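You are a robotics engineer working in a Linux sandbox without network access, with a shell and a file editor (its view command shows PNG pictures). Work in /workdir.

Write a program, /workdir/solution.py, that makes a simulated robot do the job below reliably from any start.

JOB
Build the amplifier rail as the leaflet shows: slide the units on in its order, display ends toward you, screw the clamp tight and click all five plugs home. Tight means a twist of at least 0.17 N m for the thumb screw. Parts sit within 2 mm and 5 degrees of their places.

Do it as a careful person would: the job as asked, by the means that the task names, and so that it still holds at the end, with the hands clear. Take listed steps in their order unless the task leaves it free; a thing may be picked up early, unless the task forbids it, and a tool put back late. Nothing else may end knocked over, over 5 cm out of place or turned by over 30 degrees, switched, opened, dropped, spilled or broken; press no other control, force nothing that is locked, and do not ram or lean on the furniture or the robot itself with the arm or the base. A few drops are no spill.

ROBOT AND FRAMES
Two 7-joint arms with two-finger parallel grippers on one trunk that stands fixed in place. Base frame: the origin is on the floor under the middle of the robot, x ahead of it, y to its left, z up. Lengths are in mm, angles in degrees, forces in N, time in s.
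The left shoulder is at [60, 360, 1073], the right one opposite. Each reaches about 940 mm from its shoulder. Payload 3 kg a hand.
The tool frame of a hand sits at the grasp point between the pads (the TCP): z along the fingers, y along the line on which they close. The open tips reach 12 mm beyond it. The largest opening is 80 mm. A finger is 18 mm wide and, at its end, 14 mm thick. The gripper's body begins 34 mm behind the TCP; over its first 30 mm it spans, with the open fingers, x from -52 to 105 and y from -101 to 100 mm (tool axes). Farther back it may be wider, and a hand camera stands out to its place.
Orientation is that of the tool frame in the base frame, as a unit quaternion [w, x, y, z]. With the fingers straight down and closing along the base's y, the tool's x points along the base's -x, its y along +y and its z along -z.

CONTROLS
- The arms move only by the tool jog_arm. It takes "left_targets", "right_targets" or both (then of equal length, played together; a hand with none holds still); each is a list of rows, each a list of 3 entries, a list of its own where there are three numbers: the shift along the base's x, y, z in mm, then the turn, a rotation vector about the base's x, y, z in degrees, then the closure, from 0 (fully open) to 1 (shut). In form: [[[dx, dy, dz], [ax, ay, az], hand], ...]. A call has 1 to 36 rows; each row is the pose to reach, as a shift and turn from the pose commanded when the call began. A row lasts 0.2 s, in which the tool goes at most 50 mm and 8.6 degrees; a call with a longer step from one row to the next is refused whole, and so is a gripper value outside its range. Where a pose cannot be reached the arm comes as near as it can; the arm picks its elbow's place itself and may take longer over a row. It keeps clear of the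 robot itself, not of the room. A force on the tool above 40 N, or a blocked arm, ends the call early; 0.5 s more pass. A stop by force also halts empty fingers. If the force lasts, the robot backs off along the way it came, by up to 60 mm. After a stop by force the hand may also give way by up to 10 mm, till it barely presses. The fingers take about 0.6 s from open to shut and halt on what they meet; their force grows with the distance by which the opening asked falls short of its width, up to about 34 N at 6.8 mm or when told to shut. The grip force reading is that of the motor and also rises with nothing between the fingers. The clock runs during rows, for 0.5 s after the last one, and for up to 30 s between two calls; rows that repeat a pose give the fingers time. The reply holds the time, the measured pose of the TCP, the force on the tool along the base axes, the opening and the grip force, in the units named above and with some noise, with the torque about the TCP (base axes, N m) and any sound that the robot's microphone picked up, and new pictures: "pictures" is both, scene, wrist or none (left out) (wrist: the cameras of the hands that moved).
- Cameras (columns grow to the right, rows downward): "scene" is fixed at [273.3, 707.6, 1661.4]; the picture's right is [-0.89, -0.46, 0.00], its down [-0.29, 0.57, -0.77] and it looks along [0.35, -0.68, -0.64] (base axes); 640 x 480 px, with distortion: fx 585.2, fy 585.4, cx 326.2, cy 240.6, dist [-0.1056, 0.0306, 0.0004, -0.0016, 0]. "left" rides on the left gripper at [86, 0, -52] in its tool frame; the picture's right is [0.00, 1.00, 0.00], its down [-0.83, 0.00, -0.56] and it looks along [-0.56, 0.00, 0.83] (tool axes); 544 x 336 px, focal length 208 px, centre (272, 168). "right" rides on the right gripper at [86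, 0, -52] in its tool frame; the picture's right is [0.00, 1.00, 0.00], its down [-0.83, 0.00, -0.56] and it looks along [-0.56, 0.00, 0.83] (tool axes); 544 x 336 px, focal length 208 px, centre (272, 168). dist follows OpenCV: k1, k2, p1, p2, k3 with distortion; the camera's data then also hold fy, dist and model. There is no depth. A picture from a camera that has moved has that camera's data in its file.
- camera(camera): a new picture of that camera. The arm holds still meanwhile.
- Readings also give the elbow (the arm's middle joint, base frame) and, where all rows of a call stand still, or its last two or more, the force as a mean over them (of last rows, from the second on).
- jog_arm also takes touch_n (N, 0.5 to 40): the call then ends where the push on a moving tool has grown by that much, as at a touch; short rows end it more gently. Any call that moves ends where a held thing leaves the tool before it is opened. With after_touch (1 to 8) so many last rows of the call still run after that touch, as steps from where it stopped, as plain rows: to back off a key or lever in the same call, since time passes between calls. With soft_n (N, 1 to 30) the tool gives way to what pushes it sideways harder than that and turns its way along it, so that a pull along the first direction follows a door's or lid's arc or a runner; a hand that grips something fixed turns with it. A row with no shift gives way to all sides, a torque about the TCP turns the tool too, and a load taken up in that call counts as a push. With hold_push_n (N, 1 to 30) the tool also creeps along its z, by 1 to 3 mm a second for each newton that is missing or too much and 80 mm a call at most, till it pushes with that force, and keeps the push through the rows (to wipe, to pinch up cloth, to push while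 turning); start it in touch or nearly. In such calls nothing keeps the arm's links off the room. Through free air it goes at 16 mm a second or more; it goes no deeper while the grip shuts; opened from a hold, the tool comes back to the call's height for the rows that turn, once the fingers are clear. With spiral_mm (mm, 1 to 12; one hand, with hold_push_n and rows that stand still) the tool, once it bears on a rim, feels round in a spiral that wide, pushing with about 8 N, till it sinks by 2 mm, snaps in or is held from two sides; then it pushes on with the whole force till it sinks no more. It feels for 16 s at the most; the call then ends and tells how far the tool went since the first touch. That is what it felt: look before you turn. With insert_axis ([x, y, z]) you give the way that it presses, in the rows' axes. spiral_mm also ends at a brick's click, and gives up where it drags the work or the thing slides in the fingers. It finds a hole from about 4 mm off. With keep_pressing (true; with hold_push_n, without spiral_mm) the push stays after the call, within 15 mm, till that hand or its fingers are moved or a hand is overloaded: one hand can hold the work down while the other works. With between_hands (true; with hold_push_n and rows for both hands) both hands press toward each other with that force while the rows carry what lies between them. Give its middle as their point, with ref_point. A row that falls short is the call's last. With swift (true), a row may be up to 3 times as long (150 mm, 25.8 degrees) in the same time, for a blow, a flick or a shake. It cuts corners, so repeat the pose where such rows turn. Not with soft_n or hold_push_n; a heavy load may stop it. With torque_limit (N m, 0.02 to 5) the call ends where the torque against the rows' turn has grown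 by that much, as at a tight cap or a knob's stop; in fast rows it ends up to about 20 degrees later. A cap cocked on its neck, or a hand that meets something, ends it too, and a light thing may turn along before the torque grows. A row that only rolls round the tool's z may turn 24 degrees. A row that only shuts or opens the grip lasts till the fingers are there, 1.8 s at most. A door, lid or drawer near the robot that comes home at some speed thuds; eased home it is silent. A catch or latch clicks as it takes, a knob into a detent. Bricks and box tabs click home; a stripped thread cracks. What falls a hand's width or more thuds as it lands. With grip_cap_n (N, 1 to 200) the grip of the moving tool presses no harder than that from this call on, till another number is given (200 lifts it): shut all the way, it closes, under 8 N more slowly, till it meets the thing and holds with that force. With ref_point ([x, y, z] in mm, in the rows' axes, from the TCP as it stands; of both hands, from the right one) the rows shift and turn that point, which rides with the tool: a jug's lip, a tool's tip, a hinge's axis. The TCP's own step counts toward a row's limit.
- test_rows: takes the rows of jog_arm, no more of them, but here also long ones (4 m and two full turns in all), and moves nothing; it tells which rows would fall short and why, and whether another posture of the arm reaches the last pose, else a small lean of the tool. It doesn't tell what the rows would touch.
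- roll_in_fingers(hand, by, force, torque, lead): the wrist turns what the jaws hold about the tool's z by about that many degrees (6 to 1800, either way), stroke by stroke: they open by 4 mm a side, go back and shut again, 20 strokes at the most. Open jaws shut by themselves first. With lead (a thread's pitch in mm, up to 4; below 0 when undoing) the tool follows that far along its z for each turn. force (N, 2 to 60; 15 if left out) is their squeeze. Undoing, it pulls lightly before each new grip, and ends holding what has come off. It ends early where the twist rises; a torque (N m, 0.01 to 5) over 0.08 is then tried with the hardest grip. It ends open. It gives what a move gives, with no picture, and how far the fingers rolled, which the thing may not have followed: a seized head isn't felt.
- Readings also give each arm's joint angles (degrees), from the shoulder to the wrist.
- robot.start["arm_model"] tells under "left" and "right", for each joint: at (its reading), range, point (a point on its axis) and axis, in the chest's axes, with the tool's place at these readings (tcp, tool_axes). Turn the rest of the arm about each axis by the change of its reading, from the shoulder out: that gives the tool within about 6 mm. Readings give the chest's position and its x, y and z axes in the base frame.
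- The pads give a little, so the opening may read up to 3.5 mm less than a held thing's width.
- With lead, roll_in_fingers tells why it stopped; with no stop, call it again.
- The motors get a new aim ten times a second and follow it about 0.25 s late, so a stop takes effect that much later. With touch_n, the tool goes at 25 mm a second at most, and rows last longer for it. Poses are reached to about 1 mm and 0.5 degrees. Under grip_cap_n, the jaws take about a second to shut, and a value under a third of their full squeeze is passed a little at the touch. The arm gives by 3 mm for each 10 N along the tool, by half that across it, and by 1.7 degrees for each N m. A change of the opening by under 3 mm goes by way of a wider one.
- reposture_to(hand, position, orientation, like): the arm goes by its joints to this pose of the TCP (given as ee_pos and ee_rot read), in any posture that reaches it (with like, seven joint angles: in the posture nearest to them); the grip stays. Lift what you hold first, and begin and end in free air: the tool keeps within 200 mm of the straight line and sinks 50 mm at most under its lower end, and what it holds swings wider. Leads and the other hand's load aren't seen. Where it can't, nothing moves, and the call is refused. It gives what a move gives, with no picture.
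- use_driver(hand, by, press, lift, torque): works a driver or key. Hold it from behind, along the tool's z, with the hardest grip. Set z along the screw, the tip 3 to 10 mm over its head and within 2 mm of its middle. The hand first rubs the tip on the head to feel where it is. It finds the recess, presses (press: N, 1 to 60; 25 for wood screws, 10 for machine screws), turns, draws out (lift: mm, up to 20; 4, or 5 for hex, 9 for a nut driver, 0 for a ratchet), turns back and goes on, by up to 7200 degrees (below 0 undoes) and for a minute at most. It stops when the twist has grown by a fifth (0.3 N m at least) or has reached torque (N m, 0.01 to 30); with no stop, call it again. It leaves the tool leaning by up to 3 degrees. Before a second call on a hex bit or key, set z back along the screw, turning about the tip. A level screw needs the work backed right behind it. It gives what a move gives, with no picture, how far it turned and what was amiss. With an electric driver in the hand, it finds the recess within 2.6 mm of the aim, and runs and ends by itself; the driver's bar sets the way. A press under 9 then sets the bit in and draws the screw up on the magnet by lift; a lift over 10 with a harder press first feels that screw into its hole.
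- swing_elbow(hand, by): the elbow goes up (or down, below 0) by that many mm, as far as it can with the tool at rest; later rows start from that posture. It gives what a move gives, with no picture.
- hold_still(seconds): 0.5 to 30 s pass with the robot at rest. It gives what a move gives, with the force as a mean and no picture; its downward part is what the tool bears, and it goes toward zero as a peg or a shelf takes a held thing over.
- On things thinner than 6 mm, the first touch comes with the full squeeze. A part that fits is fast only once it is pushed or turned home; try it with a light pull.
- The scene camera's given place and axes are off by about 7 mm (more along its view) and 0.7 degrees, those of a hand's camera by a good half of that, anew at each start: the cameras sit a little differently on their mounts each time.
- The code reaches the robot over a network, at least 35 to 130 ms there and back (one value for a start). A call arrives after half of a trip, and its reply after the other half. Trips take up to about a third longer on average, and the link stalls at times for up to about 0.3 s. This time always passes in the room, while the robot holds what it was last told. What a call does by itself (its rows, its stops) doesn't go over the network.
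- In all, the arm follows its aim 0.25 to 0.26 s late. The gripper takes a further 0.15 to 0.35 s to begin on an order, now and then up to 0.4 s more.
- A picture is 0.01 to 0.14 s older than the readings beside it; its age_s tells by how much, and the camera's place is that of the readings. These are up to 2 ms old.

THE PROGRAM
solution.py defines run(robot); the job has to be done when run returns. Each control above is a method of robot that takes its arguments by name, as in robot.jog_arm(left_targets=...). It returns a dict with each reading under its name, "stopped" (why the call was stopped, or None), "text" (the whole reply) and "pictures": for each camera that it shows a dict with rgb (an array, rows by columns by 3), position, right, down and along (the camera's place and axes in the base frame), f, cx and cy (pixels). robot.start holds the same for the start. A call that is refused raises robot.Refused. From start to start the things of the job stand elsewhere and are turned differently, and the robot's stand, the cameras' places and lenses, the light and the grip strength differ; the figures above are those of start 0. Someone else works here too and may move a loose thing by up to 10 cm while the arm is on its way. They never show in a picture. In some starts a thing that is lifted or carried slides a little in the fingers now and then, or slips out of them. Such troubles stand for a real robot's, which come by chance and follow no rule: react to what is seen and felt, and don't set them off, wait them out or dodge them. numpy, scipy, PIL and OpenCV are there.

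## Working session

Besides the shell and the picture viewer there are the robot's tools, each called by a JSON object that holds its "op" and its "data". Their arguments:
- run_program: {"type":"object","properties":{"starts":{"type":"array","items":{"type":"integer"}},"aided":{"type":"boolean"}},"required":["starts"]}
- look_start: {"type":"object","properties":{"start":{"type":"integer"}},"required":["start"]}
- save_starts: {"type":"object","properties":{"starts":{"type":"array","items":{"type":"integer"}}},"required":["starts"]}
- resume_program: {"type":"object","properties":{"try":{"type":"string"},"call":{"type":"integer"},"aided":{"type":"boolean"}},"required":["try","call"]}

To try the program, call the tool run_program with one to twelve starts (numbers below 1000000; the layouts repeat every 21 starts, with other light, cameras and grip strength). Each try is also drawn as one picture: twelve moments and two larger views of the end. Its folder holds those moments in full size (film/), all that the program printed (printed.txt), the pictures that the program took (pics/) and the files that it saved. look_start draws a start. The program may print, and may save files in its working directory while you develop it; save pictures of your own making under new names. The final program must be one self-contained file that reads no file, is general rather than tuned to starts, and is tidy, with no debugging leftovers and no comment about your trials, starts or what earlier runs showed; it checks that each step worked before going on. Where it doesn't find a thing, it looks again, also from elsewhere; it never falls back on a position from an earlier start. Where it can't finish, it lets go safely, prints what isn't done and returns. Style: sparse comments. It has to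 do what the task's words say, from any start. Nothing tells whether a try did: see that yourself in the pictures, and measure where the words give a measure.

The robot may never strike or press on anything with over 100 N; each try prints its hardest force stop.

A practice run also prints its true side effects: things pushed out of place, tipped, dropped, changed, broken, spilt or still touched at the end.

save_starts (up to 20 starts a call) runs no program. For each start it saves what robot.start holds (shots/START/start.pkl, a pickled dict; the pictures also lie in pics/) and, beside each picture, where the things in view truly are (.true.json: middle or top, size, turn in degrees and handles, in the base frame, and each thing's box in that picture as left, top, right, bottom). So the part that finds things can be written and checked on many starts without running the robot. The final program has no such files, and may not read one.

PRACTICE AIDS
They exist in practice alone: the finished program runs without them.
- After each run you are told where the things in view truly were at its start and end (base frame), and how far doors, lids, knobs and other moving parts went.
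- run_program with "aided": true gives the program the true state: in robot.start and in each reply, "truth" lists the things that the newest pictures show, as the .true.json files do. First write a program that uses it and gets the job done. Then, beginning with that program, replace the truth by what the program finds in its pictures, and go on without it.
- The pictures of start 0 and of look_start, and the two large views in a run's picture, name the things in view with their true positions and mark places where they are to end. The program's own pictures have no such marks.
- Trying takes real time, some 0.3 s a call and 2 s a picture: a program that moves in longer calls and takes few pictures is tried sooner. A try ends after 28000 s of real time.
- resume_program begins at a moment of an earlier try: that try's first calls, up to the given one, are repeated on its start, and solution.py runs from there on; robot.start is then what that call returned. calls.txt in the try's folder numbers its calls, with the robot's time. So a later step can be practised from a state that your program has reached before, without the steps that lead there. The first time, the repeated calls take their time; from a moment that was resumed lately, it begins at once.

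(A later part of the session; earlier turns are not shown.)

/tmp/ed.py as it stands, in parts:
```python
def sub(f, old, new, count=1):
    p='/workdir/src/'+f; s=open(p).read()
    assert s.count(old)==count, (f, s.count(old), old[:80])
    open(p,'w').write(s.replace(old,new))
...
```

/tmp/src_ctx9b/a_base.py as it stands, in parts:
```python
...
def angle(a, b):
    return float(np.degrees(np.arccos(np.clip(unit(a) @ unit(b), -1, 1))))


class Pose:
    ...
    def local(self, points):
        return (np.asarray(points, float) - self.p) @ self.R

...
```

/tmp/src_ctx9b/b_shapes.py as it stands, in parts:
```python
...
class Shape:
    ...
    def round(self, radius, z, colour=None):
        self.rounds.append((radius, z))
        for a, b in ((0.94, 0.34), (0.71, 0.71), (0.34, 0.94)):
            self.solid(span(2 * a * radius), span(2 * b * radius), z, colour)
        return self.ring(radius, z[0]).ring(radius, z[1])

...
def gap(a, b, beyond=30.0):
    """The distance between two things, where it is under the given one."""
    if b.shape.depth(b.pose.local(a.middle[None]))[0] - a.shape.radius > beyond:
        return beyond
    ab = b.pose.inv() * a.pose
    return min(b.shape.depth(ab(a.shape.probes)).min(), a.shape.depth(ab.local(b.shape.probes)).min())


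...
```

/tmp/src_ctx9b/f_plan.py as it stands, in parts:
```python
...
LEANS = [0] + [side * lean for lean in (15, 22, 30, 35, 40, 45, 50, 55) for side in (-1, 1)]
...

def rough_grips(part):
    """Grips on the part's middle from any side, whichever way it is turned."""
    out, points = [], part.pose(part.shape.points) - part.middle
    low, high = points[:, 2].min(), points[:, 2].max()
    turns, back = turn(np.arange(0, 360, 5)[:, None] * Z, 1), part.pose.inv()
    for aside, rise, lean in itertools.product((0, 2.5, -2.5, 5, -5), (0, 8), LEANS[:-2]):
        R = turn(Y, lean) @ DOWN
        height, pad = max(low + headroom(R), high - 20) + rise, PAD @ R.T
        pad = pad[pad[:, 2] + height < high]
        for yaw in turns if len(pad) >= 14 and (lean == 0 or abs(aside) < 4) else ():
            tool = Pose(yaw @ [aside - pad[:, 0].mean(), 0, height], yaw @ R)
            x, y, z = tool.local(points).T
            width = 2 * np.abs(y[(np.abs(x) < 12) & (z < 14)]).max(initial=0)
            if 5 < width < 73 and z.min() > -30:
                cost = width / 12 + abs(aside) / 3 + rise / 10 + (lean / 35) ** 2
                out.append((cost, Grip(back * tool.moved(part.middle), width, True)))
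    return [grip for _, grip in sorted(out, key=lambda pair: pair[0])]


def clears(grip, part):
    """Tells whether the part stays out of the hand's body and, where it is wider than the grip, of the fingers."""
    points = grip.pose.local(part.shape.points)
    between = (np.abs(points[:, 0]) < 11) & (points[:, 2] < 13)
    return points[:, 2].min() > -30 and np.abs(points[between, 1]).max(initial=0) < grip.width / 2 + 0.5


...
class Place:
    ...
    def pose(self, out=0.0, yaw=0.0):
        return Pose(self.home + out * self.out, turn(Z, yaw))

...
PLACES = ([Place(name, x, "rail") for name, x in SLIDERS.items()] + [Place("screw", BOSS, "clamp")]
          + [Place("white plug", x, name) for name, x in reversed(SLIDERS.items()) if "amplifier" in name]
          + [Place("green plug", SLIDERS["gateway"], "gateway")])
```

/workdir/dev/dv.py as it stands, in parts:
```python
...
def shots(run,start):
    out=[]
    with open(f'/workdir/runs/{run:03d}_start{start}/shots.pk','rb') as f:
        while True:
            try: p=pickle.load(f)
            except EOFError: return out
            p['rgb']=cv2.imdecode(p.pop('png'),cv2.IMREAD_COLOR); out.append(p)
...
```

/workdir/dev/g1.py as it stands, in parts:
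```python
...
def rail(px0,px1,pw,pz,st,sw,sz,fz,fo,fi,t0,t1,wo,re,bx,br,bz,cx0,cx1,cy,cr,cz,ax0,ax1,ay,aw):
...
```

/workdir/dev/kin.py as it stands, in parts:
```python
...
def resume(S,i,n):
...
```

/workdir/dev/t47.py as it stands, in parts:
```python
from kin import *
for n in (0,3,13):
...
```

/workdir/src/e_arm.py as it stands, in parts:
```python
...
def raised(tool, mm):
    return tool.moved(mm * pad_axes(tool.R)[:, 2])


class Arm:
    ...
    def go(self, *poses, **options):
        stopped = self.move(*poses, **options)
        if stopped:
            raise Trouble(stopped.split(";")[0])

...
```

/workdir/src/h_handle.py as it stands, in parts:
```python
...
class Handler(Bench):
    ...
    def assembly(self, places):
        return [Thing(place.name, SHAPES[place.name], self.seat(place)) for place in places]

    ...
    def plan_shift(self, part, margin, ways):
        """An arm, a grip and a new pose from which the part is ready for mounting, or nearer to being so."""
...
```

```bash
cd /workdir/dev; export OMP_NUM_THREADS=1 OPENBLAS_NUM_THREADS=1; cat > t49.py <<'E'
from kin import *
from t28 import why,plans
import t28,inspect
src=open('/workdir/src/f_plan.py').read(); i=src.index('def rough_grips'); k=src.index('def clears')
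for st,i0 in ((1005,52),(102,48)):
  for top in (None,8,6,5):
    S=shots(32,st); j,r=resume(S,i0,st); j.right.go(raised(j.right.aim,100)); j.mounted=j.assembly(PLACES[:7]); j.todo=PLACES[7:]
    part=[p for p in j.loose if p.name=='screw'][0]
    code=src[i:k] if top is None else src[i:k].replace('points[:, 2].max()',str(top))
    ns=dict(globals()); exec(code,ns); G=ns['rough_grips'](part)
    for m in (1.5,.5,0):
        p=j.plan_shift(part,m,G)
        print(st,top,m,len(G),p and (p[0].side,p[1].pose.p.round(1),round(angle((part.pose*p[1].pose).R[:,2],-Z)),round(p[1].width),j.rail.pose.local((part.pose*p[1].pose).p).round(1)))
E
sed -i 's/^from kin import \*/from kin import *\nfrom pv import shots/' t49.py; timeout 550 python t49.py
```

```text
1005 None 1.5 5657 ('left', array([-14.9,  -0.8,  33.1]), 30, 37, array([-172.1,   80.4,   24.2]))
1005 None 0.5 5657 ('left', array([-14.9,  -0.8,  33.1]), 30, 37, array([-172.1,   80.4,   24.2]))
1005 None 0 5657 ('left', array([-20.8,  -1.2,  31.5]), 40, 32, array([-174.8,   81. ,   29.6]))
1005 8 1.5 5256 ('left', array([-14.9,  -0.8,  33.1]), 30, 37, array([-172.1,   80.4,   24.2]))
1005 8 0.5 5256 ('left', array([-14.9,  -0.8,  33.1]), 30, 37, array([-172.1,   80.4,   24.2]))
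1005 8 0 5256 ('left', array([-14.9,  -0.8,  33.1]), 30, 37, array([-172.1,   80.4,   24.2]))
1005 6 1.5 3528 ('left', array([-6.7, -1.2, 31.4]), 22, 59, array([-172.3,   80.1,   15.8]))
1005 6 0.5 3528 ('left', array([-6.7, -1.2, 31.4]), 22, 59, array([-172.3,   80.1,   15.8]))
1005 6 0 3528 ('left', array([-6.7, -1.2, 31.4]), 22, 59, array([-172.3,   80.1,   15.8]))
1005 5 1.5 3096 ('left', array([-6.7, -1.2, 31.4]), 22, 59, array([-172.3,   80. ,   15.8]))
1005 5 0.5 3096 ('left', array([-6.7, -1.2, 31.4]), 22, 59, array([-172.3,   80. ,   15.8]))
1005 5 0 3096 ('left', array([-6.7, -1.2, 31.4]), 22, 59, array([-172.3,   80. ,   15.8]))
102 None 1.5 5658 ('left', array([-14.9,  -0.8,  33.1]), 30, 37, array([-171.6,   80.7,   24.2]))
102 None 0.5 5658 ('left', array([-14.9,  -0.8,  33.1]), 30, 37, array([-171.6,   80.7,   24.2]))
102 None 0 5658 ('left', array([-20.7,  -1.3,  31.5]), 40, 34, array([-174.2,   81.3,   29.6]))
102 8 1.5 5256 ('left', array([-14.9,  -0.8,  33.1]), 30, 37, array([-171.6,   80.7,   24.2]))
102 8 0.5 5256 ('left', array([-14.9,  -0.8,  33.1]), 30, 37, array([-171.6,   80.7,   24.2]))
102 8 0 5256 ('left', array([-14.9,  -0.8,  33.1]), 30, 37, array([-171.6,   80.7,   24.2]))
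102 6 1.5 3528 ('left', array([-6.7, -1.2, 31.3]), 22, 60, array([-171.8,   80.3,   15.8]))
102 6 0.5 3528 ('left', array([-6.7, -1.2, 31.3]), 22, 60, array([-171.8,   80.3,   15.8]))
102 6 0 3528 ('left', array([-6.7, -1.2, 31.3]), 22, 60, array([-171.8,   80.3,   15.8]))
102 5 1.5 3096 ('left', array([-6.7, -1.2, 31.3]), 22, 60, array([-171.8,   80.3,   15.8]))
102 5 0.5 3096 ('left', array([-6.7, -1.2, 31.3]), 22, 60, array([-171.8,   80.3,   15.8]))
102 5 0 3096 ('left', array([-6.7, -1.2, 31.3]), 22, 60, array([-171.8,   80.3,   15.8]))
```

```bash
cd /workdir/dev; export OMP_NUM_THREADS=1 OPENBLAS_NUM_THREADS=1; cat > t50.py <<'E'
from kin import *
from pv import shots
src=open('/workdir/src/f_plan.py').read(); i=src.index('def rough_grips'); k=src.index('def clears')
for st,i0 in ((1005,52),):
  for rises in ('(0,)','(2,)','(4,)','(6,)','(8,)'):
    S=shots(32,st); j,r=resume(S,i0,st); j.right.go(raised(j.right.aim,100)); j.mounted=j.assembly(PLACES[:7]); j.todo=PLACES[7:]
    part=[p for p in j.loose if p.name=='screw'][0]
    code=src[i:k].replace('(0, 8)',rises)
    ns=dict(globals()); exec(code,ns); G=ns['rough_grips'](part)
    for m in (1.5,.5):
        p=j.plan_shift(part,m,G)
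        print(st,rises,m,len(G),p and (p[0].side,p[1].pose.p.round(1),round(angle((part.pose*p[1].pose).R[:,2],-Z)),round(p[1].width),round(angle(p[1].pose.R[:,1],Z)),j.rail.pose.local((part.pose*p[1].pose).p).round(1)))
print([(t.name,j.rail.pose.local(t.middle).round(),round(gap(t,part,80))) for t in j.things if gap(t,part,80)<80])
E
timeout 550 python t50.py; python pv.py 32 1005 53 54 55; grep -l "hover left screw.*rough" /workdir/runs/0[23]*/log.txt
```

```text
1005 (0,) 1.5 2929 ('left', array([-6.7, -0.8, 31. ]), 22, 60, 39, array([-172.5,   80.5,   15.8]))
1005 (0,) 0.5 2929 ('left', array([-6.7, -0.8, 31. ]), 22, 60, 39, array([-172.5,   80.5,   15.8]))
1005 (2,) 1.5 2903 ('left', array([-22.7,  -1.2,  32. ]), 40, 30, 126, array([-174.7,   81. ,   31.6]))
1005 (2,) 0.5 2903 ('left', array([-22.7,  -1.2,  32. ]), 40, 30, 126, array([-174.7,   81. ,   31.6]))
1005 (4,) 1.5 2869 ('left', array([-24.6,  -1.1,  32.7]), 40, 28, 131, array([-174.3,   81. ,   33.6]))
1005 (4,) 0.5 2869 ('left', array([-24.6,  -1.1,  32.7]), 40, 28, 131, array([-174.3,   81. ,   33.6]))
1005 (6,) 1.5 2732 ('left', array([-12.9,  -0.7,  32.6]), 30, 37, 53, array([-172.2,   80.5,   22.2]))
1005 (6,) 0.5 2732 ('left', array([-12.9,  -0.7,  32.6]), 30, 37, 53, array([-172.2,   80.5,   22.2]))
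1005 (8,) 1.5 2728 ('left', array([-14.9,  -0.8,  33.1]), 30, 37, 53, array([-172.1,   80.4,   24.2]))
1005 (8,) 0.5 2728 ('left', array([-14.9,  -0.8,  33.1]), 30, 37, 53, array([-172.1,   80.4,   24.2]))
[('leaflet', array([ 39., 205., 124.]), 27), ('board', array([-140.,  -10.,   13.]), 15), ('screw', array([-173.,   82.,    9.]), -7), ('white plug', array([-140.,  -10.,   38.]), 64)]
/workdir/runs/030_start20/log.txt
/workdir/runs/032_start1005/log.txt
/workdir/runs/032_start102/log.txt
```

View /workdir/v/a.png

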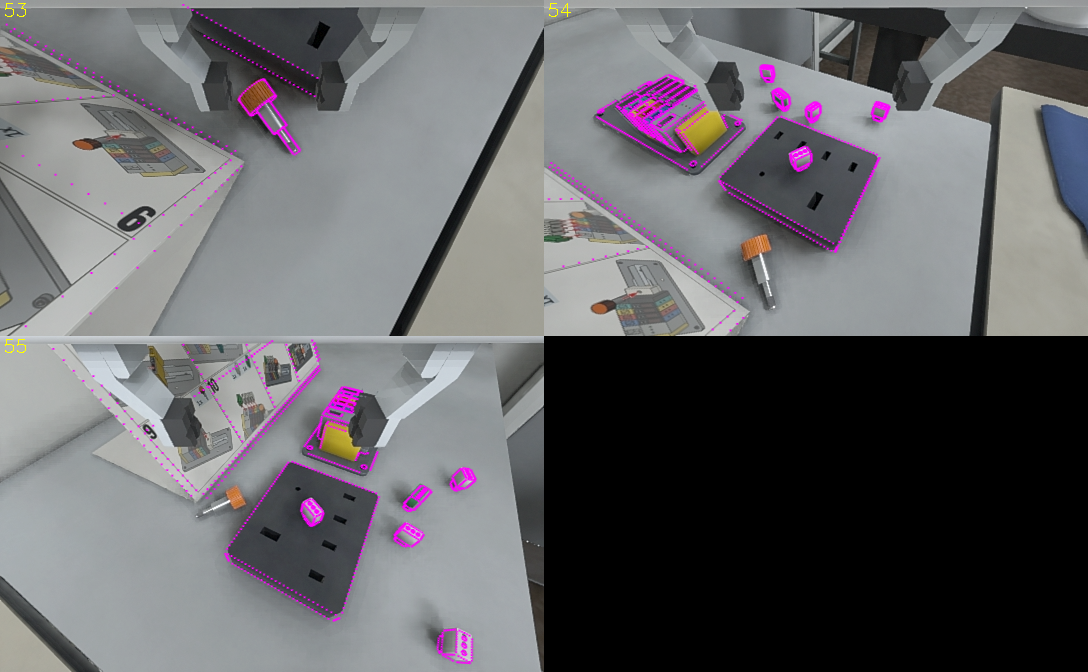

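```bash
cd /workdir/dev; export OMP_NUM_THREADS=1 OPENBLAS_NUM_THREADS=1; sed -i "s/for rises in .*/for rises in ('(4.5,)','(5,)','(5.5,)','(0, 5, 8)'):/; s/((1005,52),)/((1005,52),(102,48))/" t50.py; timeout 550 python t50.py
```

```text
1005 (4.5,) 1.5 2736 ('left', array([-11.8,   0.7,  30.4]), 30, 37, 53, array([-173.4,   82.6,   20.7]))
1005 (4.5,) 0.5 2736 ('left', array([-11.8,   0.7,  30.4]), 30, 37, 53, array([-173.4,   82.6,   20.7]))
1005 (5,) 1.5 2735 ('left', array([-12. ,  -0.7,  32.4]), 30, 44, 53, array([-172.2,   80.5,   21.2]))
1005 (5,) 0.5 2735 ('left', array([-12. ,  -0.7,  32.4]), 30, 44, 53, array([-172.2,   80.5,   21.2]))
1005 (5.5,) 1.5 2734 ('left', array([-12.4,  -0.8,  32.5]), 30, 37, 53, array([-172.2,   80.4,   21.7]))
1005 (5.5,) 0.5 2734 ('left', array([-12.4,  -0.8,  32.5]), 30, 37, 53, array([-172.2,   80.4,   21.7]))
1005 (0, 5, 8) 1.5 8392 ('left', array([-14.9,  -0.8,  33.1]), 30, 37, 53, array([-172.1,   80.4,   24.2]))
1005 (0, 5, 8) 0.5 8392 ('left', array([-14.9,  -0.8,  33.1]), 30, 37, 53, array([-172.1,   80.4,   24.2]))
102 (4.5,) 1.5 2736 ('left', array([-11.8,   0.8,  30.5]), 30, 38, 49, array([-172.8,   82.9,   20.7]))
102 (4.5,) 0.5 2736 ('left', array([-11.9,   0.7,  30.4]), 30, 37, 54, array([-172.9,   82.9,   20.7]))
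102 (5,) 1.5 2735 ('left', array([-12. ,  -0.7,  32.4]), 30, 37, 54, array([-171.6,   80.8,   21.2]))
102 (5,) 0.5 2735 ('left', array([-12. ,  -0.7,  32.4]), 30, 37, 54, array([-171.6,   80.8,   21.2]))
102 (5.5,) 1.5 2734 ('left', array([-12.4,  -0.8,  32.5]), 30, 37, 54, array([-171.6,   80.8,   21.7]))
102 (5.5,) 0.5 2734 ('left', array([-12.4,  -0.8,  32.5]), 30, 37, 54, array([-171.6,   80.8,   21.7]))
102 (0, 5, 8) 1.5 8393 ('left', array([-12. ,  -0.7,  32.4]), 30, 37, 54, array([-171.6,   80.8,   21.2]))
102 (0, 5, 8) 0.5 8393 ('left', array([-12. ,  -0.7,  32.4]), 30, 37, 54, array([-171.6,   80.8,   21.2]))
[('leaflet', array([ 40., 204., 124.]), 26), ('board', array([-140.,  -10.,   13.]), 15), ('screw', array([-172.,   82.,    9.]), -7), ('white plug', array([-138.,  -10.,   38.]), 64)]
```

```bash
cd /workdir/dev; export OMP_NUM_THREADS=1 OPENBLAS_NUM_THREADS=1; python - <<'E'
from ed import *
sub('f_plan.py','(0, 8), LEANS','(0, 4.5, 8), LEANS')
sub('f_plan.py','rise / 10','rise / 4')
E
cd ..; ./build.sh dev/hook.py; cd dev; sed -i "s/for rises in .*/for rises in ('',):/" t50.py; python t50.py; (timeout 560 python sim.py 0 1 2 3 4 5 6 7 8 9 > /tmp/s1.txt 2>&1 & timeout 560 python sim.py 18 10 11 12 13 14 15 16 17 19 > /tmp/s2.txt 2>&1; wait); cat /tmp/s1.txt /tmp/s2.txt | python short.py | cut -c1-260
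```

```text
2132 solution.py
1005  1.5 8393 ('left', array([-6.7, -0.8, 31. ]), 22, 60, 39, array([-172.5,   80.5,   15.8]))
1005  0.5 8393 ('left', array([-6.7, -0.8, 31. ]), 22, 60, 39, array([-172.5,   80.5,   15.8]))
102  1.5 8394 ('left', array([-6.7, -0.8, 31. ]), 22, 60, 40, array([-172. ,   80.9,   15.8]))
102  0.5 8394 ('left', array([-6.7, -0.8, 31. ]), 22, 60, 40, array([-172. ,   80.9,   15.8]))
[('leaflet', array([ 40., 204., 124.]), 26), ('board', array([-140.,  -10.,   13.]), 15), ('screw', array([-172.,   82.,    9.]), -7), ('white plug', array([-138.,  -10.,   38.]), 64)]
0 38s longest 4s sim 672s tucks 5 links 14 9 shifts SHIFT r end[355, 183, 18]/0 m1.5 lean45 ROUGH->end[375, -45, 18]/0
1 40s longest 2s sim 534s tucks 1 links 18 5 shifts 
2 52s longest 10s sim 600s tucks 3 links 16 7 shifts SHIFT r whi[-2, 85, 12]/0 m1.5 lean30 ROUGH->whi[435, 30, 12]/0 | SHIFT r scr[-72, -117, 9]/0 m1.5 lean0 ROUGH->scr[285, -150, 9]/0
3 33s longest 3s sim 495s tucks 3 links 30 4 shifts SHIFT r scr[-48, 65, 9]/0 m1.5 lean15->scr[-195, -150, 9]/0
4 39s longest 2s sim 538s tucks 3 links 15 5 shifts 
5 41s longest 2s sim 560s tucks 3 links 26 5 shifts 
6 34s longest 2s sim 515s tucks 4 links 16 5 shifts (overlap scr[125, 35, 9]/0) | SHIFT r scr[125, 35, 9]/0 m1.5 lean0->scr[-75, -150, 9]/0
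7 54s longest 3s sim 660s tucks 2 links 15 9 shifts 
8 53s longest 6s sim 529s tucks 3 links 14 5 shifts SHIFT r end[356, 166, 18]/0 m1.5 lean45 ROUGH->end[360, 0, 18]/0
9 41s longest 2s sim 552s tucks 2 links 17 6 shifts SHIFT r whi[-44, 14, 5]/90 m1.5 lean0 ROUGH->whi[-165, -135, 5]/90
18 48s longest 3s sim 641s tucks 5 links 16 8 shifts SHIFT r whi[-56, -20, 5]/90 m1.5 lean0 ROUGH->whi[0, -150, 5]/90 | SHIFT l scr[-172, 82, 9]/0 m1.5 lean30 ROUGH->scr[135, -150, 9]/0
10 41s longest 2s sim 527s tucks 3 links 48 5 shifts 
11 44s longest 8s sim 514s tucks 2 links 25 3 shifts SHIFT r whi[-93, -74, 12]/0 m1.5 lean0 ROUGH->whi[-225, -150, 12]/0
12 36s longest 2s sim 537s tucks 2 links 38 5 shifts 
13 50s longest 2s sim 599s tucks 4 links 19 7 shifts 
14 48s longest 13s sim 557s tucks 4 links 20 6 shifts SHIFT r scr[137, -34, 9]/0 m1.5 lean0 ROUGH->scr[285, -150, 9]/0
15 50s longest 4s sim 606s tucks 6 links 44 7 shifts SHIFT r whi[-14, 67, 5]/90 m1.5 lean0 ROUGH->whi[-165, -150, 5]/90
16 42s longest 6s sim 531s tucks 1 links 42 5 shifts SHIFT l whi[-118, 89, 5]/90 m0.5 lean30 ROUGH->whi[-150, -150, 5]/90
17 37s longest 2s sim 530s tucks 2 links 19 5 shifts 
19 40s longest 4s sim 570s tucks 3 links 25 6 shifts SHIFT r scr[-58, 66, 9]/0 m1.5 lean0 ROUGH->scr[-120, -150, 9]/0
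```

```bash
cd /workdir/dev; export OMP_NUM_THREADS=1 OPENBLAS_NUM_THREADS=1; python - <<'E'
from ed import *
sub('f_plan.py','rise / 4','(rise / 6) ** 2')
E
cd ..; ./build.sh dev/hook.py; cd dev; python t50.py; (timeout 560 python sim.py 2 18 0 8 16 13:10 19:11 > /tmp/s1.txt 2>&1 & timeout 560 python sim.py 11 14 15 9 5:12 7:13 > /tmp/s2.txt 2>&1; wait); cat /tmp/s1.txt /tmp/s2.txt | python short.py | cut -c1-260; cp -r ../src /tmp/src_ctx10a
```

```text
2132 solution.py
1005  1.5 8393 ('left', array([-11.8,   0.7,  30.4]), 30, 37, 53, array([-173.4,   82.6,   20.7]))
1005  0.5 8393 ('left', array([-11.8,   0.7,  30.4]), 30, 37, 53, array([-173.4,   82.6,   20.7]))
102  1.5 8394 ('left', array([-11.8,   0.8,  30.5]), 30, 38, 49, array([-172.8,   82.9,   20.7]))
102  0.5 8394 ('left', array([-11.9,   0.7,  30.4]), 30, 37, 54, array([-172.9,   82.9,   20.7]))
[('leaflet', array([ 40., 204., 124.]), 26), ('board', array([-140.,  -10.,   13.]), 15), ('screw', array([-172.,   82.,    9.]), -7), ('white plug', array([-138.,  -10.,   38.]), 64)]
2 45s longest 8s sim 600s tucks 3 links 16 7 shifts SHIFT r whi[-2, 85, 12]/0 m1.5 lean30 ROUGH->whi[435, 30, 12]/0 | SHIFT r scr[-72, -117, 9]/0 m1.5 lean0 ROUGH->scr[285, -150, 9]/0
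18 50s longest 3s sim 641s tucks 5 links 16 8 shifts SHIFT r whi[-56, -20, 5]/90 m1.5 lean0 ROUGH->whi[0, -150, 5]/90 | SHIFT l scr[-172, 82, 9]/0 m1.5 lean30 ROUGH->scr[135, -150, 9]/0
0 42s longest 4s sim 672s tucks 5 links 14 9 shifts SHIFT r end[355, 183, 18]/0 m1.5 lean45 ROUGH->end[375, -45, 18]/0
8 47s longest 4s sim 529s tucks 3 links 14 5 shifts SHIFT r end[356, 166, 18]/0 m1.5 lean45 ROUGH->end[360, 0, 18]/0
16 44s longest 5s sim 531s tucks 1 links 42 5 shifts SHIFT l whi[-118, 89, 5]/90 m0.5 lean30 ROUGH->whi[-150, -150, 5]/90
13:10 44s longest 2s sim 688s tucks 5 links 21 10 shifts 
19:11 49s longest 3s sim 748s tucks 5 links 34 12 shifts SHIFT r whi[23, 94, 5]/90 m1.5 lean15 ROUGH->whi[105, -150, 5]/90
11 44s longest 8s sim 514s tucks 2 links 25 3 shifts SHIFT r whi[-93, -74, 12]/0 m1.5 lean0 ROUGH->whi[-225, -150, 12]/0
14 50s longest 14s sim 568s tucks 4 links 20 6 shifts SHIFT r scr[137, -34, 9]/0 m1.5 lean35 ROUGH->scr[285, -150, 9]/0
15 51s longest 3s sim 606s tucks 6 links 44 7 shifts SHIFT r whi[-14, 67, 5]/90 m1.5 lean0 ROUGH->whi[-165, -150, 5]/90
9 37s longest 2s sim 552s tucks 2 links 17 6 shifts SHIFT r whi[-44, 14, 5]/90 m1.5 lean0 ROUGH->whi[-165, -135, 5]/90
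5:12 51s longest 4s sim 611s tucks 3 links 29 7 shifts SHIFT l whi[-187, 54, 12]/0 m1.5 lean0->whi[-180, -150, 12]/0
7:13 50s longest 2s sim 728s tucks 5 links 16 11 shifts 
```

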